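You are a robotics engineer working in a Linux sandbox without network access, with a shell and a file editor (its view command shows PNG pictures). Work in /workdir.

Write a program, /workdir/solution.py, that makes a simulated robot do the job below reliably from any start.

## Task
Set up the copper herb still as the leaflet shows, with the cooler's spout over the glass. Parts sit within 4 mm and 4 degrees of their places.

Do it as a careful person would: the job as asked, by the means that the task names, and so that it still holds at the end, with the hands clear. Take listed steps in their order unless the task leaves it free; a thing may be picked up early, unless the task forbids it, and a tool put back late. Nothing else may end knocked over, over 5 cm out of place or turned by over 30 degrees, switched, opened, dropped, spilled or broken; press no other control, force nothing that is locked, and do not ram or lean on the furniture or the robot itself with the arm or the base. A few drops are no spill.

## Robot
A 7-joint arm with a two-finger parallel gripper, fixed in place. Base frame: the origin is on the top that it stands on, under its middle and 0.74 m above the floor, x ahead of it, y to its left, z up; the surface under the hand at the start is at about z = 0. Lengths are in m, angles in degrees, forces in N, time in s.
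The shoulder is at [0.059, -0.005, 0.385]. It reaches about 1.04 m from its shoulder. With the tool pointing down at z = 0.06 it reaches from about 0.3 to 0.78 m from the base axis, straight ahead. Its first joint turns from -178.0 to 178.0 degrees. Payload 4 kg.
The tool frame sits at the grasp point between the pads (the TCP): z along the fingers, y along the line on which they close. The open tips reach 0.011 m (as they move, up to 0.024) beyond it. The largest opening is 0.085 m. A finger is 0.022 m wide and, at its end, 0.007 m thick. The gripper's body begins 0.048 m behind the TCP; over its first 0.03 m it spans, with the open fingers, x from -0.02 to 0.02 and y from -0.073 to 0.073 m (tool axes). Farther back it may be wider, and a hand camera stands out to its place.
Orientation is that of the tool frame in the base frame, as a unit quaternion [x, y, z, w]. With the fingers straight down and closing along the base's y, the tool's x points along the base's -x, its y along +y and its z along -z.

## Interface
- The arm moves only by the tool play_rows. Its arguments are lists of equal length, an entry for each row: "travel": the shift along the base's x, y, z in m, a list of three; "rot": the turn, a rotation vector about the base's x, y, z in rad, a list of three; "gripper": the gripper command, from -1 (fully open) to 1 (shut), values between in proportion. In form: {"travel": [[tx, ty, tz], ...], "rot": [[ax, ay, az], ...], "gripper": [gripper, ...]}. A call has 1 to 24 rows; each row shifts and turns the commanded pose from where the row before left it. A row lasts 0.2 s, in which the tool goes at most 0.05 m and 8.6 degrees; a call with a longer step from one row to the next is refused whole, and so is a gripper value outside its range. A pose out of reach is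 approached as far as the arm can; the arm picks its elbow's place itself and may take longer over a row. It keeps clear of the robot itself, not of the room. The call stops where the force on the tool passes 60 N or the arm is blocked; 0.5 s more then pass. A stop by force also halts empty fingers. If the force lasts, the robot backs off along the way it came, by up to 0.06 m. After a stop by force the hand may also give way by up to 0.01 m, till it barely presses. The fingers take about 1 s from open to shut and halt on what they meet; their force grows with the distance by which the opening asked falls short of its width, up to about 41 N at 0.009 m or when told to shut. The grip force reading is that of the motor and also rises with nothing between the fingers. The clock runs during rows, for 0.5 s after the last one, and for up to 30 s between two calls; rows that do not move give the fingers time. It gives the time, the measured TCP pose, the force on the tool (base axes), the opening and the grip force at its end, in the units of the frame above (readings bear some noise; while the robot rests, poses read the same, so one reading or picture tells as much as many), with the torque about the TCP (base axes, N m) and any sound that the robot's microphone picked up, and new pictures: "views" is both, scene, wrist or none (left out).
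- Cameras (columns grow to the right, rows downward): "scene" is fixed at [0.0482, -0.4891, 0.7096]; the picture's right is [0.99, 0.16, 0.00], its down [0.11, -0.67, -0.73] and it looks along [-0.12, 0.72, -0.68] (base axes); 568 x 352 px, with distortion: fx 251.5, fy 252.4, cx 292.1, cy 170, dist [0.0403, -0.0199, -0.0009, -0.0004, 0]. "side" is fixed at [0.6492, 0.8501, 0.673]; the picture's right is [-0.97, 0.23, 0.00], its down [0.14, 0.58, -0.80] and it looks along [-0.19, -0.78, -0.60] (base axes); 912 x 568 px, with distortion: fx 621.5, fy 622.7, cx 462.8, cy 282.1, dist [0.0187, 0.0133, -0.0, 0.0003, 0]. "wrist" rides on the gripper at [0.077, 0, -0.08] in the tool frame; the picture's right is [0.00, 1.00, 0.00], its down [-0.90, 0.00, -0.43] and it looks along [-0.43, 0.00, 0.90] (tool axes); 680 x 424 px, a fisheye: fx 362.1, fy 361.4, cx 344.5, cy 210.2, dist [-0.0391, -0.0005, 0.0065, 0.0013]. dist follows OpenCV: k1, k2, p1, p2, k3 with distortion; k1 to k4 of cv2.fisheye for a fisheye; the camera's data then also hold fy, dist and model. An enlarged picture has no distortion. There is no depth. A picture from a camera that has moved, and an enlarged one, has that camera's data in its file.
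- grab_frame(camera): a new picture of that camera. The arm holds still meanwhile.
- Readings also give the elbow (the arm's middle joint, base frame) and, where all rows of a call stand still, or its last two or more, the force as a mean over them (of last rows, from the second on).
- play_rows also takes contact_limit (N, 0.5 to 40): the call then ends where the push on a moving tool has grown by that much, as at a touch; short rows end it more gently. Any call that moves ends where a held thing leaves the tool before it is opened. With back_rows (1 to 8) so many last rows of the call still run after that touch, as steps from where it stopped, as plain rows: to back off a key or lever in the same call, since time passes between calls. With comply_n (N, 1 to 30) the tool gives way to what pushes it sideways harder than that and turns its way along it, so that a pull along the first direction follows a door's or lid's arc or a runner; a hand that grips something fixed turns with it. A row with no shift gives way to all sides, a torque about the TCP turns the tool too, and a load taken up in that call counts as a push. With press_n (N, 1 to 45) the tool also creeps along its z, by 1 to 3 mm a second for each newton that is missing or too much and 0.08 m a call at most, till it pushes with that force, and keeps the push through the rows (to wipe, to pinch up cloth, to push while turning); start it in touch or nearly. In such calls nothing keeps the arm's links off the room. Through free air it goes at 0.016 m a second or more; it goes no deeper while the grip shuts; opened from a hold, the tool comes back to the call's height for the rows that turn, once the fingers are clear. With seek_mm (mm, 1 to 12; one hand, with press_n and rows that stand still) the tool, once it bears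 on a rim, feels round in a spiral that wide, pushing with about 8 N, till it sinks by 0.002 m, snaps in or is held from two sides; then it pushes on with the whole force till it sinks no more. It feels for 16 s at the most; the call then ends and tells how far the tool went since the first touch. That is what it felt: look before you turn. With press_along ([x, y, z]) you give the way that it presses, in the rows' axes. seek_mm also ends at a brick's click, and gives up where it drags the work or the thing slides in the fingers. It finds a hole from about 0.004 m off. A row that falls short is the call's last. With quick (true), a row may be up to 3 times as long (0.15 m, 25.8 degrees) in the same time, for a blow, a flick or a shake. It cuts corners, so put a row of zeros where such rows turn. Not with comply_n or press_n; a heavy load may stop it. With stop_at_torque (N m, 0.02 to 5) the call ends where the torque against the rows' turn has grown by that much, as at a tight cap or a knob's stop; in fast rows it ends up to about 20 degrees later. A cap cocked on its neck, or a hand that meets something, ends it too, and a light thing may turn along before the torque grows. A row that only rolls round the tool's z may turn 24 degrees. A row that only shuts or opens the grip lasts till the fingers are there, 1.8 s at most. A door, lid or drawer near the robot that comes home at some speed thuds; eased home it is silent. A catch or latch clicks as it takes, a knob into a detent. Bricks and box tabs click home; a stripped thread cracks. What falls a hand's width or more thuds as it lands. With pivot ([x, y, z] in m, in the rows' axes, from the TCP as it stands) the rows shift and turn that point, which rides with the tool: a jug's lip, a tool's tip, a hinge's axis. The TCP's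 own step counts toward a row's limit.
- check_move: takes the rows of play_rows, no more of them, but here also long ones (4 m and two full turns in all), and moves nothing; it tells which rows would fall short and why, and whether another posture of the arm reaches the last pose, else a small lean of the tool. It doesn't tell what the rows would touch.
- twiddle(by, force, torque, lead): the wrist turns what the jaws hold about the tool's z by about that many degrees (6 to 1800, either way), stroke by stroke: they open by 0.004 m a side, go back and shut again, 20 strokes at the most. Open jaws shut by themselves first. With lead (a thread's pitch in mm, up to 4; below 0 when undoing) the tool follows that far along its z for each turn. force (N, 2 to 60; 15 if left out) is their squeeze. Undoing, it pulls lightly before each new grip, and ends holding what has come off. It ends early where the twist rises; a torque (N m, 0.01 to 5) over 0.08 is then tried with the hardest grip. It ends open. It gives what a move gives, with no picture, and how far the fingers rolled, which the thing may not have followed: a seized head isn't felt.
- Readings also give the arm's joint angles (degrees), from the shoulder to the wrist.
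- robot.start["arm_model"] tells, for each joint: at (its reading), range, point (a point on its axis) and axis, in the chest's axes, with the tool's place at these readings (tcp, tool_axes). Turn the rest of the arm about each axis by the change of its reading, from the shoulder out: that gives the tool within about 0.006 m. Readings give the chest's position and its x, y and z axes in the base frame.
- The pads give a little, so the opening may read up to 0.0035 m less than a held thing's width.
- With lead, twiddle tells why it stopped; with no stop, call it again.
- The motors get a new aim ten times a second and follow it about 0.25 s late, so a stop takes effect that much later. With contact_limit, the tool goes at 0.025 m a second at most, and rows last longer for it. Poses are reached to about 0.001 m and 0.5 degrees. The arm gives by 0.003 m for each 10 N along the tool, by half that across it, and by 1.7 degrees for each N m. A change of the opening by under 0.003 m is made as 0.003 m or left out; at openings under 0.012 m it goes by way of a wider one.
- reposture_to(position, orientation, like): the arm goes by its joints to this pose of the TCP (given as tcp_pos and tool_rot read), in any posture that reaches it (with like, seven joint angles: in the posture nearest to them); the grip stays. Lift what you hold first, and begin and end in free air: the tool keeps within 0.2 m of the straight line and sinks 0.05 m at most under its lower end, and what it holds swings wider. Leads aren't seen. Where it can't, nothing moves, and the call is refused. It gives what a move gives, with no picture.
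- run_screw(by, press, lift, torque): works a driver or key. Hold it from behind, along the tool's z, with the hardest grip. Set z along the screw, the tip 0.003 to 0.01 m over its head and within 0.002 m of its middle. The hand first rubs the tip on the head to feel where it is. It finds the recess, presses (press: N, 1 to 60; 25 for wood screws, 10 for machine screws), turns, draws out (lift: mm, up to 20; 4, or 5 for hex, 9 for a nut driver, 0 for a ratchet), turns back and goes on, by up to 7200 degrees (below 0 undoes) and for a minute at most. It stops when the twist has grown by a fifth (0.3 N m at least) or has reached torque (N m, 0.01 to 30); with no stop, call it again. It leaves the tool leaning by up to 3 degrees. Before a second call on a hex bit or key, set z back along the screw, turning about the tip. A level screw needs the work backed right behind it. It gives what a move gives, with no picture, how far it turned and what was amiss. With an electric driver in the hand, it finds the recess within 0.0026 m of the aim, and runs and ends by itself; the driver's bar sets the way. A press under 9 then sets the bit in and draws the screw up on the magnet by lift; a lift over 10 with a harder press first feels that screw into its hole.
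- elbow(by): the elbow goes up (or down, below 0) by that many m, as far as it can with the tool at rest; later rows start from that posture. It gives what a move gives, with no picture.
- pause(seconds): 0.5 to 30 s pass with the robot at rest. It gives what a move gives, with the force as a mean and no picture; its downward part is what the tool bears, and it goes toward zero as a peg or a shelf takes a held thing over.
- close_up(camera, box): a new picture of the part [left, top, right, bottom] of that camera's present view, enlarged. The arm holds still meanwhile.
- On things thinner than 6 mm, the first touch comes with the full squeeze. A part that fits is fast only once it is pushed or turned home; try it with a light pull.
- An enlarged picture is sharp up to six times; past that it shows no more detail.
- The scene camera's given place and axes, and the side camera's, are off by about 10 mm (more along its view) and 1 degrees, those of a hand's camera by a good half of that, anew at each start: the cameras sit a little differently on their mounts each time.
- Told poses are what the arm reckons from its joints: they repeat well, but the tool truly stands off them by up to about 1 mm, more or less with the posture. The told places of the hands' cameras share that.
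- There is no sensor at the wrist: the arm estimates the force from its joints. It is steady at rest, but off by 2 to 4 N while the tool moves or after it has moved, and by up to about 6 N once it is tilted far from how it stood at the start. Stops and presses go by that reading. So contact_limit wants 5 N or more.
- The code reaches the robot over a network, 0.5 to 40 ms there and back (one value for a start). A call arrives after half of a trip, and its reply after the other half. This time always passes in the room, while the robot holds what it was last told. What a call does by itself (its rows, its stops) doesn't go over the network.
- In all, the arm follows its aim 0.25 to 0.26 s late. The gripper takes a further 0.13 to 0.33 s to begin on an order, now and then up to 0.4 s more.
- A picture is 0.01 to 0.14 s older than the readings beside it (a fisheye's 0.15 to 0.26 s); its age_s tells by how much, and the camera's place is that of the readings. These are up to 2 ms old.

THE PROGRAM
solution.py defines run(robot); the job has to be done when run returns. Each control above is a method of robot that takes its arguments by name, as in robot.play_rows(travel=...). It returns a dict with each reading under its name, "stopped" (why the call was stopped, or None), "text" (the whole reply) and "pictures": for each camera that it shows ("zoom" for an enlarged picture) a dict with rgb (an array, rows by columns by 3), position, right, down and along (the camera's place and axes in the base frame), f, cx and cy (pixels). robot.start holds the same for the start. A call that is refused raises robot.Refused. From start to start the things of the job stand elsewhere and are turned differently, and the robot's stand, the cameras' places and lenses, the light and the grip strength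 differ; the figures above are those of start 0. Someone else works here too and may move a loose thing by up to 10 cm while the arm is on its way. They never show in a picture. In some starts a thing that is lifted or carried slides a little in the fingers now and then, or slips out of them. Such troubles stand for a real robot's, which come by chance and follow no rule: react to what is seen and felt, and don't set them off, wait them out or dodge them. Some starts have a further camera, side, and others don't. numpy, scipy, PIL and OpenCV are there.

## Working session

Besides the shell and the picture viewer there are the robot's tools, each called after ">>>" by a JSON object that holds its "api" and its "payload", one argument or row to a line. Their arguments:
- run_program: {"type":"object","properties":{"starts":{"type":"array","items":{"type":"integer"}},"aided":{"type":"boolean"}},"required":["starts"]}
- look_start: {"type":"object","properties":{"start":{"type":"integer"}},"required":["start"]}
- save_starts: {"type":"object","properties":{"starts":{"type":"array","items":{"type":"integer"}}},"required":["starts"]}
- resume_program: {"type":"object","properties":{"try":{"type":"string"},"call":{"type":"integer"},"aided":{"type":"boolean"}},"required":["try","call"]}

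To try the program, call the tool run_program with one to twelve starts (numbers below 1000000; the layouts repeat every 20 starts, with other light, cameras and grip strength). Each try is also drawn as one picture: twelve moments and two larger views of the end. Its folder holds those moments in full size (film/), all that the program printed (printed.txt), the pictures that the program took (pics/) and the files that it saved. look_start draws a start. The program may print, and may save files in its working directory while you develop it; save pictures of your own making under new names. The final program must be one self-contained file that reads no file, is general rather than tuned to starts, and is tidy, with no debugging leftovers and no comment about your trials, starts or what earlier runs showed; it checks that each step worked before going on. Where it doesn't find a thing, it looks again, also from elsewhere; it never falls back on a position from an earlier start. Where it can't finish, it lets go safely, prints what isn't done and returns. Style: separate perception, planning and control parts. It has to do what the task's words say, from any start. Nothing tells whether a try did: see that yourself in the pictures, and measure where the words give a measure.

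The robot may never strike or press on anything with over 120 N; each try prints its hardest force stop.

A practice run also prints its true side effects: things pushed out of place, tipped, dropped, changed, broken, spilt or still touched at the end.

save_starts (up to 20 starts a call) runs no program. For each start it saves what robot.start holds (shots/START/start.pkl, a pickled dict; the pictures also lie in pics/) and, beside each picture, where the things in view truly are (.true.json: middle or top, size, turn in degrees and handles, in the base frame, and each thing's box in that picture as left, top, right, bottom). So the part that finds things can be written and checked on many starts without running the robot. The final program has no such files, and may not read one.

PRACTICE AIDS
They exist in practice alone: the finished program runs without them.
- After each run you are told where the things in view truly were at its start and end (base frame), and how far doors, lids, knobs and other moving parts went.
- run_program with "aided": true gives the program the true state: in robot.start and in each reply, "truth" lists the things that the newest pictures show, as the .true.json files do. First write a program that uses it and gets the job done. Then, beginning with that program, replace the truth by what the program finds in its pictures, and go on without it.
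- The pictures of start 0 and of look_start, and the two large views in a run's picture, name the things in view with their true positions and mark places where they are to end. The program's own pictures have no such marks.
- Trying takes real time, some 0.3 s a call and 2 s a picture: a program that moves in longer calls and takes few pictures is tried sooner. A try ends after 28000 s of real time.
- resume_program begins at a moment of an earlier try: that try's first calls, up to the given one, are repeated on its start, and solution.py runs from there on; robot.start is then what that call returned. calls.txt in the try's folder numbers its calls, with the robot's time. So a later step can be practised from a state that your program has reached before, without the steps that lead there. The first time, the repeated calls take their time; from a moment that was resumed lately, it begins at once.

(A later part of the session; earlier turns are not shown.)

```bash
cd /workdir && cat src/32_maps.py
```

```text
# ======================================================================================
# Perception: maps of the table from several pictures
# ======================================================================================

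TALLEST = 0.28  # of what may stand on the table
WALL = 1.0      # the height that the room beyond the table is given


class Grid:
    """Square cells over the table; rows run along x and columns along y."""
    CELL, CORNER, SHAPE = 5 * MM, np.array([-0.4, -1.15]), (320, 460)

    @classmethod
    def cells(cls, points):
        index = np.clip((points[..., :2] - cls.CORNER) / cls.CELL + 0.5, 0, np.array(cls.SHAPE) - 1).astype(int)
        return index[..., 0], index[..., 1]

    @classmethod
    @functools.lru_cache(maxsize=None)
    def centres(cls, merge=1):
        ticks = [(np.arange(count // merge) + 0.5) * merge - 0.5 for count in cls.SHAPE]
        flat = np.stack(np.meshgrid(*ticks, indexing="ij"), axis=-1) * cls.CELL + cls.CORNER
        return np.dstack([flat, np.zeros(flat.shape[:2])])

    @classmethod
    def laid_flat(cls, view, image, z):
        """An image of a view as it falls on the level plane at a height."""
        pixels = cv2.resize(view.project(cls.centres(4) + z * EZ).astype(np.float32), cls.SHAPE[::-1])
        return cv2.remap(image, pixels, None, cv2.INTER_LINEAR)

    @classmethod
    def heights(cls, bodies):
        """How high the bodies, a list of (part, pose), stand over each cell."""
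        heights = np.zeros(cls.SHAPE, np.float32)
        for part, pose in bodies:
            points = apply(pose, part.skin)
            np.maximum.at(heights, cls.cells(points), points[:, 2])
        return heights


def table_top(views):
    """The cells of the table that the robot stands on, as far as the views show it."""
    wood = sum(Grid.laid_flat(view, view.bare & view.open_mask, 0) for view in views) > 0
    wood = cv2.morphologyEx(wood.astype(np.uint8), cv2.MORPH_CLOSE, disc(3))
    wood = cv2.morphologyEx(wood, cv2.MORPH_OPEN, disc(4))
    _, labels, stats, _ = cv2.connectedComponentsWithStats(wood)
    near = np.linalg.norm(Grid.centres() - SHOULDER, axis=2) < 0.55
    stretches = [label for label in np.unique(labels[near]) if label and stats[label, cv2.CC_STAT_AREA] > 400]
    corners = np.vstack([np.argwhere(np.isin(labels, stretches)), Grid.cells(SHOULDER)])
    return cv2.fillConvexPoly(np.zeros_like(wood), cv2.convexHull(corners[:, ::-1].astype(np.int32)), 1)


class Clutter:
    """Where things other than the kit may stand: in the room through which no view has seen the table."""
    LEVELS = np.arange(0, TALLEST, 0.02)

    def __init__(self):
        self.clear = np.zeros((len(self.LEVELS), *Grid.SHAPE), np.uint8)
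        self.hues = np.full((*Grid.SHAPE, 3), -1, np.float32)
        self.near_kit = np.zeros(Grid.SHAPE, bool)

    def add(self, views, bodies):
        """Takes in views, with the known bodies as they stood then."""
        self.near_kit |= cv2.dilate(Grid.heights(bodies), disc(9)) > 0
        for view in views:
            telling = cv2.morphologyEx(np.uint8(view.materials.max(axis=2) > 0.15), cv2.MORPH_OPEN, disc(1))
            known = cv2.dilate(view.silhouette([(part.solids, pose) for part, pose in bodies]) & telling, disc(11))
            clear = (cv2.erode(view.bare, disc(1)) | known) & view.open_mask
            self.clear |= np.array([Grid.laid_flat(view, clear, z) for z in self.LEVELS])
            hues = Grid.laid_flat(view, cv2.GaussianBlur(view.hues, (0, 0), 2), 0.01)
            np.maximum(self.hues, hues, out=self.hues, where=Grid.laid_flat(view, view.open_mask, 0.01)[..., None] > 0)

    def faint_things(self):
        """The feet of clear things: compact patches of the table that look a little greyer from all sides."""
        gold = np.uint8(255 * ramp(self.hues[..., 1], -0.3, 0.2))
        greyer = (cv2.medianBlur(gold, 41) > gold + 20.0) & (self.hues[..., 1] > -0.2) & (self.hues[..., 2] < 0.25)
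        patches = cv2.morphologyEx(np.uint8(greyer), cv2.MORPH_OPEN, disc(4))
        _, labels, stats, _ = cv2.connectedComponentsWithStats(patches)
        return np.isin(labels, np.flatnonzero(stats[:, cv2.CC_STAT_AREA] < 500)) & ~self.near_kit

    def heights(self, top):
        heights = np.float32(0.16) * cv2.dilate(np.uint8(self.faint_things()), disc(10))
        off_robot = cv2.dilate(Grid.heights([(PEDESTAL, np.eye(4))]), disc(4)) == 0
        filled = np.ones(Grid.SHAPE, np.uint8)
        for z, clear in zip(self.LEVELS, self.clear):
            filled = cv2.morphologyEx(cv2.dilate(filled, disc(1)) * (off_robot & (clear == 0)), cv2.MORPH_OPEN, disc(2))
            if z > 0.03:
                heights = np.maximum(heights, np.float32(min(1.3 * z + 0.02, TALLEST)) * filled)
        return np.where(cv2.dilate(top, disc(10)), heights, np.float32(WALL))


class Evidence:
    """For each small cube over the table, the share of the views that show each of a part's materials at it."""
    LAYER = 10 * MM

    def __init__(self, part, views, bodies, layers):
        """What known bodies of the part's material cover in a view counts as not seen."""
        self.part, materials = part, [material for material, _ in part.marks]
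        ignored = [(other.solids, pose) for other, pose in bodies if materials[0] in dict(other.marks)]
        masks = [np.float32(view.open_mask > cv2.dilate(view.silhouette(ignored), disc(2))) for view in views]
        images = [view.materials * mask[..., None] for view, mask in zip(views, masks)]
        self.shares = np.zeros((len(materials), layers, *Grid.SHAPE), np.float32)
        for layer in range(layers):
            seen, shown = (sum(Grid.laid_flat(*pair, (layer + 0.5) * self.LAYER) for pair in zip(views, stack))
                           for stack in (masks, images))
            self.shares[:, layer] = shown.transpose(2, 0, 1)[materials] / np.maximum(seen, 1.5)

    def probes(self, attitude):
        """(material, weight, points) by which a pose is rated: its colours show, and stop short round it."""
        marks = [points for _, points in self.part.marks]
        halo = apply(inverse(attitude), halo_of(apply(attitude, marks[0])))
        return [(0, -1, halo), *zip(range(2), (1, 0.4), marks)]

    def index(self, points):
        row, column = np.moveaxis(np.round(points[..., :2] / Grid.CELL).astype(int), -1, 0)
        return (np.maximum(points[..., 2] / self.LAYER, 0).astype(int) * Grid.SHAPE[0] + row) * Grid.SHAPE[1] + column

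    def likely_poses(self, attitudes, floors, count, angle=25 * DEG):
        """The best poses; floors tells how high over each cell the part may lie (below 0: not)."""
        near = cv2.dilate(np.uint8(self.shares[0].max(axis=0) > 0.3), disc(10)) > 0
        levels = np.arange(self.shares.shape[1] - 9) * self.LAYER
        cubes, found, best = np.flatnonzero(near & (levels[:, None, None] <= floors)), [], []
        layer, cell = np.divmod(cubes, near.size)
        origins = Grid.centres().reshape(-1, 3)[cell] + np.outer(levels[layer], EZ)
        for attitude in attitudes if len(cubes) else ():
            score = sum(weight * self.shares[k].take(cubes[:, None] + self.index(apply(attitude, points)),
                                                     mode="clip").mean(axis=1)
                        for k, weight, points in self.probes(attitude))
            found += [(score[k], attitude, k) for k in np.argsort(-score)[:max(4000 // len(attitudes), 20)]]
        for score, attitude, k in sorted(found, key=lambda entry: -entry[0]):
            if len(best) == count or score < 0.1:
                break
            pose = shifted(attitude, origins[k])
            if not any(alike(self.part, pose, other, 25 * MM, angle) for other in best):
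                best.append(pose)
        return best

    def rate(self, poses):
        """The scores of a stack of poses of about one attitude."""
        return sum(weight * self.shares[k].take(self.index(placed(poses, points) - Grid.centres()[0, 0]), mode="clip")
                   .mean(axis=1) for k, weight, points in self.probes(poses[0]))

    def climb(self, pose):
        """The best pose that is reached from a given one by small steps of any kind."""
        random, poses, pivot = np.random.default_rng(0), pose[None], self.part.centre
        for size in np.linspace(1, 0.2, 12):
            steps = np.tile(np.eye(4), (300, 1, 1))
            steps[1:, :3, :3] = Rotation.from_rotvec(random.normal(0, size * 8 * DEG, (299, 3))).as_matrix()
            steps[1:, :3, 3] = random.normal(0, size * 4 * MM, (299, 3)) + pivot - steps[1:, :3, :3] @ pivot
            poses = np.resize(poses, steps.shape) @ steps
            poses = poses[np.argsort(-self.rate(poses))[:10]]
        return poses[0]


def halo_of(points):
    """Points a little outside the widest outline of a cloud, seen from above."""
    corners = points[cv2.convexHull(np.float32(points[:, :2]), returnPoints=False)[:, 0]]
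    rim = np.vstack([line_points(a, b, 12 * MM) for a, b in zip(corners, np.roll(corners, -1, axis=0))])
    return rim + 12 * MM * np.cross(unit(np.roll(rim, -1, axis=0) - np.roll(rim, 1, axis=0)), EZ)


def alike(part, a, b, distance, angle):
    """Whether two poses of a part are the same to within a distance and an angle."""
    apart = np.linalg.norm(apply(a, part.centre) - apply(b, part.centre))
    return apart < distance and (lean_of(inverse(a) @ b) if part.round else gap_between(a, b)[1]) < angle


def standing(part):
    """The attitudes in which a part stands upright on the table, or the pipe on its rest."""
    return [upright(0, 0, 0, yaw) for yaw in np.arange(0, 1 if part.round else 360, 6) * DEG]


def laid(part, tilt, yaw):
    """A part's attitude at a tilt, with its middle over the origin and its lowest point on the table."""
    rotation = turn(yaw * EZ) @ turn(tilt * (EY if part.round else EX))
    return pose_of(-(rotation @ part.centre) * (1, 1, 0) - (part.skin @ rotation[2]).min() * EZ, rotation)


def lying(part, tilts, step):
    """The attitudes of a part at these tilts, about a step apart (degrees)."""
    return [laid(part, tilt, yaw) for tilt in np.radians(tilts)
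            for yaw in np.arange(0, 360, step / max(abs(np.sin(tilt)), 1e-3) if part.round else step) * DEG]


def with_spout(views, pose, others):
    """The cooler's pose, turned about its axis till the spout lies on copper."""
    turns = [pose @ upright(0, 0, 0, yaw) for yaw in np.arange(0, 360, 3) * DEG]
    points = np.array([apply(turned_pose, along(SPOUT_PATH)[1:]) for turned_pose in turns])
    shown, seen = np.zeros((2, len(turns)))
    for view in views:
        pixels = view.project(points)
        free = view.read(view.open_mask > cv2.dilate(view.silhouette([(CAN.solids, pose)]), disc(2)), pixels)
        free &= ~hidden(points.reshape(-1, 3), view.eye, others).reshape(free.shape)
        shown += np.sum(view.read(view.materials[..., COPPER], pixels) * free, axis=1)
        seen += free.sum(axis=1)
    share = ndimage.uniform_filter1d(shown / (seen + 3), 3, mode="wrap")
    return turns[share.argmax()]


def tumbled_fit(views, part, pose, others, size):
    """A fit with all freedom, of about a size (mm); a pose that is all but upright is made so."""
    for share in (size, 0.4 * size):
        seen = fit(views, part, pose, tumbling(share, 2 * share), others)
        pose = seen.pose
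    if apply(pose, part.skin)[:, 2].min() < -5 * MM or part is STAND and lean_of(pose) > 135 * DEG:
        return Sighting(pose)
    if lean_of(pose) < 2 * DEG:
        centre = apply(pose, part.centre)
        seen.pose = turned(pose, np.cross(pose[:3, 2], EZ), centre)
    return seen


def candidates(part, views, floors, bodies, hints=None):
    """Sightings of a part apart from the known bodies, the likeliest first.

    The part stands on the table, unless there are hints: poses from which it may have fallen.
    """
    shape = CAN if part is COOLER else part
    others = [(other.solids, pose) for other, pose in bodies]
    evidence, table = Evidence(shape, views, bodies, 34 if hints else 14), np.minimum(floors, 0)

    def merit(seen):
        upright_bonus = 1.1 if lean_of(seen.pose) < 2 * DEG else 1
        return upright_bonus * seen.edges * np.sqrt(max(evidence.rate(seen.pose[None])[0], 0.01))

    poses = evidence.likely_poses(standing(shape), table, 4)
    if hints:
        poses += hints + evidence.likely_poses(lying(shape, shape.tilts, 12 if shape.round else 6), table, 60, 10 * DEG)
    found = sorted((fit(views, shape, pose, sliding(5, 4), others) for pose in poses), key=merit, reverse=True)
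    if hints and found[0].edges < 0.27:
        attitudes = lying(shape, np.arange(0, 181, 30), 30) if shape.round else lying(shape, range(-150, 151, 30), 10)
        poses = hints + [seen.pose for seen in found[:3]] + evidence.likely_poses(attitudes, floors, 30)
        found += [tumbled_fit(views, shape, pose if shape.round else evidence.climb(pose), others, 3) for pose in poses]
        found.sort(key=merit, reverse=True)
    DEBUG and print('     ', part.name, len(found), [(round(float(merit(seen)), 2), round(float(seen.edges), 2), round(seen.colour, 2), round(lean_of(seen.pose) / DEG)) for seen in found[:5]])  # DEV
    for k, seen in enumerate(found):
        repeated = any(alike(shape, seen.pose, other.pose, 6 * MM, 12 * DEG) for other in found[:k])
        if seen.edges > 0.08 and seen.colour > 0.25 and not repeated:
            if part is COOLER:
                pose = with_spout(views, seen.pose, others)
                seen = fit(views, part, pose, freedom((0.5, 0.5, 0), (0, 0, 2), pose[:3, :3]), others, pose[:3, 3])
            yield seen


class Scene:
    """What is known of the table: its extent, where the parts are and how high other things stand."""

    def __init__(self):
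        self.poses, self.lost = {PEDESTAL: np.eye(4)}, {}
        self.top, self.clutter = np.zeros(Grid.SHAPE, np.uint8), Clutter()
        self.clutter_heights = np.full(Grid.SHAPE, TALLEST, np.float32)

    @property
    def missing(self):
        return [part for part in (BASE, POT, DOME, COOLER, PIPE, STAND, BASKET, BURNER, GLASS) if part not in self.poses]

    def bodies(self, apart=None):
        return [(part, pose) for part, pose in self.poses.items() if part is not apart]

    def screens(self, apart=None):
        return [(part.solids, pose) for part, pose in self.bodies(apart)]

    def map_clutter(self, views):
        self.clutter.add(views, self.bodies())
        self.clutter_heights = self.clutter.heights(self.top)

    def lose(self, part):
        if part in self.poses:
            self.lost[part] = self.poses.pop(part)

    def drawn_seat(self, part):
        """Where a part belongs, going by the base alone."""
        return self.poses[BASE] @ upright(SEATS[part].x * MM, 0, SEATS[part].z * MM)

    def seat(self, part):
        """Where a part belongs, going by the parts that it rests on."""
        if not SEATS[part].bearers:
            return self.drawn_seat(part)
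        centres = np.array([self.poses[bearer][:2, 3] for bearer in SEATS[part].bearers])
        return upright(*centres.mean(axis=0), SEATS[part].z * MM, np.arctan2(*(centres[-1] - centres[0])[::-1]))

    def in_place(self, part):
        return (part in self.poses and all(map(self.in_place, SEATS[part].bearers))
                and alike(part, self.poses[part], self.seat(part), 3 * MM, 3 * DEG))

    def on_top_of(self, part):
        """The parts that sit on or over a part's seat, the uppermost first."""
        under = {part}
        for other, seat in SEATS.items():
            if under & {*seat.bearers, *seat.covers}:
                under.add(other)
        return [other for other in reversed(SEATS) if other in under - {part} and other in self.poses
                and alike(other, self.poses[other], self.drawn_seat(other), 25 * MM, 45 * DEG)]
```

```bash
cd /workdir && cat src/40_planning.py
```

```text
# ======================================================================================
# Planning: postures, free room, routes and grips
# ======================================================================================

RISKY, IMPOSSIBLE = 30.0, 1e3
SAFE, CEILING = 0.33, 0.42  # heights of the TCP: above all clutter, and the highest of any way


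def polar_of(pose):
    """A tool pose as (radius, bearing, height, twist against the bearing, lean about x, lean about y)."""
    x, y, z = pose[:3, 3] - SHOULDER
    qx, qy, qz, qw = Rotation.from_matrix(pose[:3, :3] @ DOWN).as_quat()
    bearing, azimuth = np.arctan2(y, x), 2 * np.arctan2(qz, qw)
    lean = rotvec_of(turn(-azimuth * EZ) @ pose[:3, :3] @ DOWN)
    return np.array([np.hypot(x, y), bearing, z, wrap(azimuth - bearing), lean[0], lean[1]])


def polar_pose(radius, bearing, height, twist, lean_x=0.0, lean_y=0.0):
    return pose_of(SHOULDER + radius * heading(bearing) + height * EZ,
                   turn((bearing + twist) * EZ) @ turn((lean_x, lean_y, 0)) @ DOWN)


def straight(start, goal, stride=0.03, swing=6 * DEG):
    """Poses on the straight way to a goal, without the first."""
    shift, spin = goal[:3, 3] - start[:3, 3], rotvec_of(goal[:3, :3] @ start[:3, :3].T)
    count = max(1, int(np.ceil(max(np.linalg.norm(shift) / stride, np.linalg.norm(spin) / swing))))
    return [pose_of(start[:3, 3] + share * shift, turn(share * spin) @ start[:3, :3])
            for share in np.arange(1, count + 1) / count]


def backed(pose, distance):
    return shifted(pose, -distance * pose[:3, 2])


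class Kinematics:
    """The arm's joints, from its model; all methods work on stacks of postures and poses."""

    def __init__(self, start):
        model = start["arm_model"]
        chest = pose_of(start["chest position"], np.transpose(start["chest axes"]))
        self.home = np.radians(model["at"])
        self.low, self.high = np.radians(model["range"]).T
        self.points, self.axes = apply(chest, model["point"]), unit(np.array(model["axis"]) @ chest[:3, :3].T)
        self.tool = chest @ pose_of(model["tcp"], Rotation.from_matrix(np.transpose(model["tool_axes"])).as_matrix())
        self.twists = np.zeros((7, 4, 4))
        self.twists[:, :3, :3] = np.cross(np.eye(3), self.axes[:, None])
        self.twists[:, :3, 3] = np.cross(self.points, self.axes)

    def forward(self, joints):
        """The tool's poses, and the points and axes of the joints."""
        angle = (joints - self.home)[..., None, None]
        frames = np.eye(4) + np.sin(angle) * self.twists + (1 - np.cos(angle)) * (self.twists @ self.twists)
        for k in range(1, 7):
            frames[:, k] = frames[:, k - 1] @ frames[:, k]
        points = (frames[..., :3, :3] @ self.points[..., None])[..., 0] + frames[..., :3, 3]
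        return frames[:, -1] @ self.tool, points, (frames[..., :3, :3] @ self.axes[..., None])[..., 0]

    def approach(self, joints, goals, rounds, free=np.ones(7)):
        """Least joint motion toward the goals, as the robot makes it; also the distance that is left."""
        for _ in range(rounds):
            tools, points, axes = self.forward(joints)
            spin = Rotation.from_matrix(goals[:, :3, :3] @ tools[:, :3, :3].swapaxes(1, 2)).as_rotvec()
            error = np.hstack([goals[:, :3, 3] - tools[:, :3, 3], 0.3 * spin])
            rates = np.concatenate([np.cross(axes, tools[:, None, :3, 3] - points), 0.3 * axes], -1) * free[:, None]
            step = (rates @ np.linalg.solve(rates.swapaxes(1, 2) @ rates + 1e-4 * np.eye(6), error[..., None]))[..., 0]
            step /= np.maximum(1, np.abs(step).max(axis=1, keepdims=True) / 0.4)
            joints = np.clip(joints + step, self.low, self.high)
        return joints, np.linalg.norm(error, axis=1)

    def postures(self, goals, swing=0.0):
        """Elbow-up postures for the goals, and their strain."""
        polar = np.array([polar_of(goal) for goal in goals])
        seeds = np.tile([0, 0.6, swing, 1.5, 0, 1.0, 0], (len(goals), 1))
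        seeds[:, 0], seeds[:, 6] = polar[:, 1], polar[:, 3]
        joints, miss = self.approach(seeds, np.array(goals), 16, free=np.arange(7) != 2)
        return joints, self.strain(joints, miss)

    def strain(self, joints, miss):
        """How near the postures come to a joint's stop, the stretched arm or the straight wrist."""
        room = np.minimum(joints - self.low, self.high - joints)
        room[:, 3] = np.minimum(room[:, 3] + 2 * DEG, joints[:, 3] - 12 * DEG)
        room = np.column_stack([room, joints[:, 5] - 5 * DEG])
        cost = np.sum(np.maximum(1 - room / (25 * DEG), 0) ** 2, axis=1) * 3
        return cost + RISKY * (room.min(axis=1) < 5 * DEG) + IMPOSSIBLE * ((miss > 2 * MM) | (room.min(axis=1) < 1.5 * DEG))

    def rehearse_all(self, joints, ways):
        """The postures at the ends of equally long ways, and the worst strain on each."""
        worst = np.zeros(len(joints))
        for poses in np.swapaxes(ways, 0, 1):
            joints, miss = self.approach(joints, poses, 3)
            worst = np.maximum(worst, self.strain(joints, miss))
        return joints, worst

    def rehearse(self, joints, way):
        ends, worst = self.rehearse_all(joints[None], [way])
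        return ends[0], worst[0]

    def similar(self, first, second):
        """Whether two postures have about the same elbow and wrist."""
        elbows = self.forward(np.array([first, second]))[1][:, 3]
        return np.linalg.norm(elbows[0] - elbows[1]) < 0.08 and np.abs(first - second)[4:].max() < 25 * DEG


class Relief:
    """How high things stand over each spot of the table."""
    PENALTIES = {-8: 40.0, -4: 30.0, 0: 30.0, 1: 12.0, 2: 4.0, 4: 1.5, 7: 0.5}  # by the number of cells between

    def __init__(self, bodies, clutter):
        self.solid = Grid.heights(bodies) + np.float32(1 * MM)
        self.layers = {cells: (cv2.dilate if cells > 0 else cv2.erode)(np.maximum(self.solid, clutter), disc(abs(cells)))
                       for cells in self.PENALTIES}

    @staticmethod
    def footprint(poses, points):
        points = placed(poses, points)
        return Grid.cells(points), points[..., 2]

    def crowding(self, poses, points):
        """For each pose, how near points that ride with it come to other things."""
        cells, z = self.footprint(poses, points)
        cost = IMPOSSIBLE * (z < self.solid[cells]).any(axis=1)
        for margin, penalty in self.PENALTIES.items():
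            cost = cost + penalty * np.log1p((z < self.layers[margin][cells]).sum(axis=1) / 5) / 2
        return cost

    def lacking(self, poses, points, margin):
        """By how much each pose has to rise to pass over everything with a margin of so many cells."""
        cells, z = self.footprint(poses, points)
        return np.maximum(self.layers[margin][cells] + 0.8 * margin * Grid.CELL - z, 0).max(axis=1)


@functools.lru_cache(maxsize=None)
def hand_points(opening):
    return np.vstack([solid.surface(12 * MM if solid.bound < 0.1 else 25 * MM) for solid in hand_solids(opening)])


def sweep_line(start, twist, goal, count=None):
    """Level poses on an arc round the robot; twist is the reading of the last joint at the start."""
    first, last = polar_of(start), polar_of(goal)
    first[3] = twist + wrap(first[3] - twist)
    first[2] = last[2] = min(first[2], last[2])
    change = last - first
    length = np.hypot(change[0], change[1] * max(first[0], last[0]))
    swing = np.hypot(change[1] + change[3], np.linalg.norm(change[4:]))
    count = count or int(max(length / 0.015, swing / (6 * DEG))) + 2
    return np.array([polar_pose(*(first + share * change)) for share in np.linspace(0, 1, count)])


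def bent(line, first, second):
    """A line pushed aside by so much after one and two thirds of its length."""
    aside = np.interp(np.linspace(0, 3, len(line)), range(4), (0, first, second, 0))
    poses = line.copy()
    poses[:, :3, 3] += np.outer(aside, np.cross(EZ, unit(line[-1, :3, 3] - line[0, :3, 3])))
    return poses


def raised(line, start, goal, lift):
    """The corners of a way from start to goal along a line that is raised by at least the lifts."""
    lift = np.minimum(ndimage.maximum_filter1d(lift, 3), np.maximum(CEILING - line[:, 2, 3], 0))
    lift[[0, -1]] = np.maximum(lift[[0, -1]], np.array([start[2, 3], goal[2, 3]]) - line[0, 2, 3])
    steps = np.abs(np.subtract.outer(np.arange(len(line)), np.arange(len(line))))
    poses = line.copy()
    poses[:, 2, 3] += np.max(lift - 0.03 * steps, axis=1)
    return [start, *poses, goal]


def traced(corners, stride, swing):
    """Poses along the corners, without the first, at most a stride and a swing apart."""
    poses = [corners[0]]
    for corner, following in zip(corners[1:], [*corners[2:], None]):
        if following is not None and np.all(np.less(gap_between(poses[-1], following), (stride, swing))):
            continue
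        poses += straight(poses[-1], corner, stride, swing)
    return poses[1:]


def opening_for(part):
    return min(part.width + 24 * MM, WIDEST)


def spun(pose):
    """A pose at all turns about its z axis."""
    return np.array([pose @ upright(0, 0, 0, yaw) for yaw in np.arange(0, 360, 15) * DEG])


def grip_at(part, hold, pitch, side, roll, depth):
    """The tool's pose in the part's frame: pitched about the closing line, the tips a depth past the hold."""
    on_leg = abs(hold[0]) > 0.06
    rotation = turn((on_leg + 1 - side) * np.pi / 2 * EZ) @ DOWN @ turn(pitch * EY)
    rotation = turn(roll * unit(np.subtract(PIPE_PATH[6], PIPE_PATH[5]))) @ rotation
    return pose_of(hold - (tip_reach(part.width) - depth) * rotation[:, 2], rotation)


def usual_grips(part):
    """Yields (tool pose, cost) of deep grips from above."""
    sides, tip = (1, -1) if part in (STAND, PIPE) else (1,), tip_reach(part.width)
    for pitch, side in itertools.product(np.radians([0, -12, 12, -24, 24, -34, 34, -44, 44, -54, 54, 64]), sides):
        for roll, slope in ((-25, 19.5), (25, 19.5)) if part is PIPE else ((0, 0),):
            tool = grip_at(part, part.holds[0], pitch - side * slope * DEG, side, roll * DEG, 14 * MM)
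            lowest = apply(tool, [(-11 * MM, 0, tip), (11 * MM, 0, tip)])[:, 2].min()
            yield shifted(tool, max(part.floor - lowest, 0) * EZ), (pitch / 0.5) ** 2


def other_grips(part):
    """Yields (tool pose, cost) of grips from all sides, shallow ones too, for a part that lies awkwardly."""
    sides = (1, -1) if part in (STAND, PIPE) else (1,)
    for hold, side, (depth, cost) in itertools.product(part.holds, sides, ((14, 0), (9, 1), (4.5, 3))):
        if part is PIPE and abs(hold[0]) < 0.06:
            angles = [(pitch - side * 19.5, roll, abs(pitch) / 15) for pitch in range(-40, 41, 20)
                      for roll in (-105, -94, -80, -60, -40, 0, 40, 60, 80, 94, 105)]
        else:
            angles = [(pitch, 0, 4 * (part is PIPE)) for pitch in range(-165, 166, 15)]
        for pitch, roll, extra in angles:
            yield grip_at(part, hold, pitch * DEG, side, roll * DEG, depth * MM), cost + extra


def hand_fits(part, tool):
    """Whether the hand can get to a grip, shut and open again with only its pads touching the part."""
    points = apply(inverse(tool), part.skin)
    stages = [(0, part.width + 5 * MM)] + [(back, part.width + 16 * MM) for back in (0, 0.012, 0.03)]
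    return not any(solid.inside(points + back * EZ).any() for back, opening in stages for solid in hand_solids(opening))


def spout_hidden(tool):
    """The share of the cooler's spout that the camera can't see in a grip."""
    points, camera = along(SPOUT_PATH), tool @ Camera.NOMINAL
    _, down, ahead = apply(inverse(camera), points).T
    screens = [(CAN.solids, np.eye(4)), (hand_solids(COOLER.width)[:-4], tool)]
    return np.mean(hidden(points, camera[:3, 3], screens) | (np.abs(down) > 0.6 * ahead))


@functools.lru_cache(maxsize=None)
def grips_on(part, usual):
    """The tool's poses in the part's frame, and their costs."""
    grips = list(usual_grips(part) if usual else other_grips(part))
    if part is COOLER:
        grips = [(spin @ tool, cost + 8 * spout_hidden(spin @ tool)) for tool, cost in grips for spin in spun(np.eye(4))]
    tools, costs = zip(*(grip for grip in grips if usual or hand_fits(part, grip[0])))
    return np.array(tools), np.array(costs, float)


@dataclass
class Goals:
    """Poses in which a part may be set down, their costs, and how deep it sits there."""
    poses: np.ndarray
    costs: np.ndarray
    depth: float

    def hovering(self, pose):
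        return shifted(pose, (self.depth + 15 * MM) * EZ)


def seat_goals(part, seat):
    poses = spun(seat) if part.round else seat[None]
    return Goals(poses, np.zeros(len(poses)), SEATS[part].depth * MM)


def table_goals(part, tilts, near, scene, relief):
    """Poses at these tilts on roomy spots of the table, in easy reach and near a point."""
    room = ndimage.distance_transform_edt((relief.layers[0] < 5 * MM) & (cv2.erode(scene.top, disc(10)) > 0)) * Grid.CELL
    reach, far = (np.linalg.norm((Grid.centres() - point)[..., :2], axis=2) for point in (SHOULDER, near))
    cost = 6 * far + 40 * np.maximum(0.12 - room, 0) + 15 * np.maximum(np.abs(reach - 0.47) - 0.06, 0)
    cost += IMPOSSIBLE * (room < part.radius + 10 * MM)
    attitudes = [laid(part, tilt, yaw) for tilt in np.radians(tilts) for yaw in np.arange(0, 360, 20) * DEG]
    poses, costs = [], []
    for _ in range(4):
        spot = Grid.centres().reshape(-1, 3)[cost.argmin()]
        poses += [shifted(attitude, spot) for attitude in attitudes]
        costs += [cost.min()] * len(attitudes)
        cost += IMPOSSIBLE * (np.linalg.norm(Grid.centres() - spot, axis=2) < 0.12)
    return Goals(np.array(poses), np.array(costs), 0.0)


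def choices(part, scene, relief, to_seat):
    """Yields (handicap, goals) for a part: its seat, then places where it stands, then places where it lies."""
    here = scene.poses[part]
    if to_seat and (part is PIPE or lean_of(here) < 40 * DEG):
        yield 0, seat_goals(part, scene.seat(part))
    if part is not PIPE:
        yield 30 * (lean_of(here) < 40 * DEG), table_goals(part, [0], here[:3, 3], scene, relief)
    elif not alike(PIPE, here, scene.poses[REST], 10 * MM, 10 * DEG):
        yield 30, seat_goals(PIPE, scene.poses[REST])
    if part is PIPE or lean_of(here) > 40 * DEG:
        yield 60, table_goals(part, part.tilts[:1 if part.round else 2], here[:3, 3], scene, relief)


def gate_of(pose):
    """A pose high up and near the robot, with room to change the arm's posture."""
    radius, bearing, _, twist, *lean = polar_of(pose)
    return polar_pose(np.clip(radius, 0.38, 0.5), bearing, CEILING, twist, *np.multiply(lean, 0.5))


@dataclass
class Way:
    """The tool's poses, one to a row, with the posture at the end and the worst strain."""
    poses: list
    posture: np.ndarray
    strain: float

    @property
    def open(self):
        return self.strain < IMPOSSIBLE

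    @property
    def easy(self):
        return self.strain < RISKY


@dataclass
class Plan:
    """How a part is moved: its pose as it is gripped, the grip, the posture over it, and its goal."""
    here: np.ndarray
    grip: np.ndarray
    posture: np.ndarray
    goals: Goals
    goal: np.ndarray
    cost: float


class Planner:
    HOVER, LIFT = 0.09, 0.025

    def __init__(self, start):
        self.kinematics = Kinematics(start)
        self.random, self.unrest = np.random.default_rng(0), 0.0

    def shuffle(self, cost):
        """Costs with a chance part that grows with each setback, so that a failure isn't repeated."""
        return cost + self.random.uniform(0, self.unrest, cost.shape)

    def passage(self, start, joints, goal, relief):
        """A way for the empty hand, as high as the arm allows."""
        line, ways = sweep_line(start, joints[6], goal), []
        lift = relief.lacking(line, hand_points(WIDEST), 7)
        for level in (SAFE, 0.25, 0.15):
            poses = traced(raised(line, start, goal, np.maximum(lift, level - line[:, 2, 3])), 0.045, 8 * DEG)
            ways.append(Way(poses, *self.kinematics.rehearse(joints, poses)))
            if ways[-1].easy:
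                break
        return min(ways, key=lambda way: way.strain)

    def carry(self, part, held, start, joints, goals, goal, relief):
        """A low, slow way for a held part to over its goal, round other things rather than over them."""
        points = np.vstack([hand_points(part.width), apply(held, part.skin[::3])])
        above, place = goals.hovering(goal) @ inverse(held), goal @ inverse(held)
        line, routes, ways = sweep_line(start, joints[6], above), [], []
        for detour in itertools.product((0, -0.06, 0.06, -0.13, 0.13), repeat=2):
            poses = bent(line, *detour)
            lift = relief.lacking(poses, points, 4)
            corners = np.array(raised(poses, start, above, lift))
            steps = np.linalg.norm(np.diff(corners[:, :3, 3], axis=0), axis=1)
            if np.max(lift + line[:, 2, 3]) < CEILING + 0.01:
                routes.append((steps @ (0.04 + corners[1:, 2, 3] - line[0, 2, 3]), corners))
        for _, corners in sorted(routes, key=lambda entry: entry[0])[:5]:
            whole = traced(corners, 0.045, 8 * DEG) + straight(above, place) + straight(place, backed(place, 0.08))
            ways.append(Way(traced(corners, 0.018, 6 * DEG), *self.kinematics.rehearse(joints, whole)))
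            if ways[-1].easy:
                break
        return min(ways, key=lambda way: way.strain, default=Way([], joints, IMPOSSIBLE))

    @staticmethod
    def room_for(part, tools, relief):
        """The cost of what stands near the hand as it comes to each tool pose, grips and leaves."""
        stages = [(0, part.width)] + [(back, opening_for(part)) for back in (0, 0.03, 0.06)]
        return np.max([relief.crowding(tools @ pose_of(-back * EZ), hand_points(opening))
                       for back, opening in stages], axis=0)

    def rate(self, part, tools, relief, swing):
        """Cost and posture of reaching each tool pose from where it hovers."""
        cost, joints = np.full(tools.shape[:-2], IMPOSSIBLE), np.zeros((*tools.shape[:-2], 7))
        able = tools[..., 2, 2] < 0.3
        if able.any():
            joints[able], cost[able] = self.kinematics.postures(tools[able] @ pose_of(-self.HOVER * EZ), swing)
            cost[able] += self.kinematics.strain(*self.kinematics.approach(joints[able], tools[able], 6))
        able = cost < IMPOSSIBLE
        if able.any():
            cost[able] += self.room_for(part, tools[able], relief)
        return cost, joints

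    def trial(self, part, plan, posture, relief):
        """The worst strain of carrying out a plan from a posture over the part."""
        pick = plan.here @ plan.grip
        lifted = shifted(pick, self.LIFT * EZ)
        joints, strain = self.kinematics.rehearse(posture, traced([backed(pick, self.HOVER), pick, lifted], 0.03, 1))
        return max(strain, self.carry(part, inverse(plan.grip), lifted, joints, plan.goals, plan.goal, relief).strain)

    def pairings(self, part, here, goals, usual, relief, joints_now, swing):
        """Yields likely plans with the elbow swung out by an angle, the best first."""
        grips, grip_cost = grips_on(part, usual)
        heres = spun(here) if part.round else here[None]
        pick_cost, joints = self.rate(part, heres @ grips[:, None], relief, swing)
        pick_cost = self.shuffle(pick_cost + grip_cost[:, None] + 0.05 * np.abs(joints[..., 6] - joints_now[6]))
        likely = np.argsort(pick_cost.min(axis=1))[:4000 // len(goals.poses)]
        likely = likely[pick_cost[likely].min(axis=1) < IMPOSSIBLE]
        grips, pick_cost, joints = grips[likely], pick_cost[likely], joints[likely]
        place_cost, ends = self.rate(part, goals.poses @ grips[:, None], relief, swing)
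        total = pick_cost[:, :, None] + self.shuffle(place_cost + goals.costs)[:, None]
        total += 0.2 * np.abs(joints[:, :, None, 6] - ends[:, None, :, 6])
        order = np.argsort(total, axis=None)[:np.sum(total < IMPOSSIBLE)]
        if not len(order):
            return
        grip, first, last = np.unravel_index(np.r_[order[:150], order[150::len(order) // 150 + 1]], total.shape)
        lines = [sweep_line(shifted(heres[i] @ grips[k], self.LIFT * EZ), joints[k, i, 6],
                            goals.hovering(goals.poses[j]) @ grips[k], 20) for k, i, j in zip(grip, first, last)]
        cost = total[grip, first, last] + self.kinematics.rehearse_all(joints[grip, first], lines)[1]
        tried = np.zeros(len(cost))
        while (cost + tried).min() < IMPOSSIBLE:
            n = (cost + tried).argmin()
            yield Plan(heres[first[n]], grips[grip[n]], joints[grip[n], first[n]], goals, goals.poses[last[n]], cost[n])
            tried += (grip == grip[n]) * (1.0 * (first == first[n]) + 1.0 * (last == last[n]))
            tried[n] = IMPOSSIBLE

    def transfer(self, part, here, goals, usual, relief, joints_now):
        """The best plan to move a part from here to one of the goals, or None."""
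        plans = []
        for swing in (0.0, -0.6, 0.6, -1.2, 1.2):
            for plan in itertools.islice(self.pairings(part, here, goals, usual, relief, joints_now, swing), 8):
                strain = self.trial(part, plan, plan.posture, relief)
                plan.cost += strain
                plans.append(plan)
                if strain < RISKY:
                    break
            if any(plan.cost < (15 if usual else 20) for plan in plans):
                break
        return min((plan for plan in plans if plan.cost < IMPOSSIBLE), key=lambda plan: plan.cost, default=None)

    def next_move(self, part, scene, relief, joints_now, to_seat):
        """A plan that takes a part to its seat if it can, or else to where it is easier to take; or None."""
        here, best = scene.poses[part], None
        for handicap, goals in choices(part, scene, relief, to_seat):
            for usual, extra in ((True, 0), (False, 6)):
                if best and best.cost < handicap + extra + 10:
                    return best
                plan = self.transfer(part, here, goals, usual, relief, joints_now)
                if plan:
                    plan.cost += handicap + extra
                    best = best if best and best.cost < plan.cost else plan
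        return best

    def delivery(self, part, held, start, joints, goals, relief, planned=None):
        """(goal, way) for a part as it lies in the hand now, or None; the planned goal is tried first."""
        places = goals.poses @ inverse(held)
        lines = [sweep_line(start, joints[6], goals.hovering(place), 20) for place in places]
        ends, cost = self.kinematics.rehearse_all(np.tile(joints, (len(lines), 1)), lines)
        room = self.room_for(part, places, relief)
        cost = np.minimum(cost, 2 * RISKY) + room + goals.costs + 0.3 * np.abs(ends - joints).sum(axis=1)
        if planned is not None:
            cost -= 5 * np.isclose(goals.poses, planned).all(axis=(1, 2))
        options = []
        for k in [k for k in np.argsort(cost) if cost[k] < IMPOSSIBLE / 2][:10]:
            options.append((goals.poses[k], self.carry(part, held, start, joints, goals, goals.poses[k], relief)))
            if options[-1][1].easy:
                break
        return min((option for option in options if option[1].open), key=lambda option: option[1].strain, default=None)

    def lookout(self, point, distance, relief, joints_now, seen_from=(), screens=(), slant=30 * DEG):
        """A pose and posture from which the camera has a clear view of a point, unlike the views so far."""
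        tools, ranges = [], []
        for azimuth, pitch, factor in itertools.product(
                np.arange(0, 360, 20) * DEG, np.radians([-20, 0, 20, 40, 55, 70]), (1, 1.25, 1.6)):
            rotation = turn(azimuth * EZ) @ DOWN @ turn(pitch * EY)
            ahead = apply(Camera.NOMINAL, factor * distance * unit(np.array([0, -0.1, 1])))
            tools.append(pose_of(point - rotation @ ahead, rotation))
            ranges.append(factor)
        tools = np.array(tools)
        joints, cost = self.kinematics.postures(tools)
        eyes = (tools @ Camera.NOMINAL)[:, :3, 3]
        sights = unit(eyes - point)
        cost += IMPOSSIBLE * (relief.lacking(tools, hand_points(WIDEST), 7) > 0) + 4 * np.array(ranges)
        cost += 0.3 * np.abs(joints[:, 6] - joints_now[6]) + 4 * (np.arccos(sights[:, 2]) - slant) ** 2
        for earlier in seen_from:
            cost += 6 * np.maximum(1 - np.linalg.norm(sights - unit(earlier - point), axis=1) / 0.9, 0)
        for k in np.flatnonzero(cost < IMPOSSIBLE):
            cost[k] += 10 * hidden(point + 0.015 * np.array([EX, -EX, EY, -EY, EZ]), eyes[k], screens).mean()
        best = self.shuffle(cost).argmin()
        return (tools[best], joints[best]) if cost[best] < IMPOSSIBLE else None
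```

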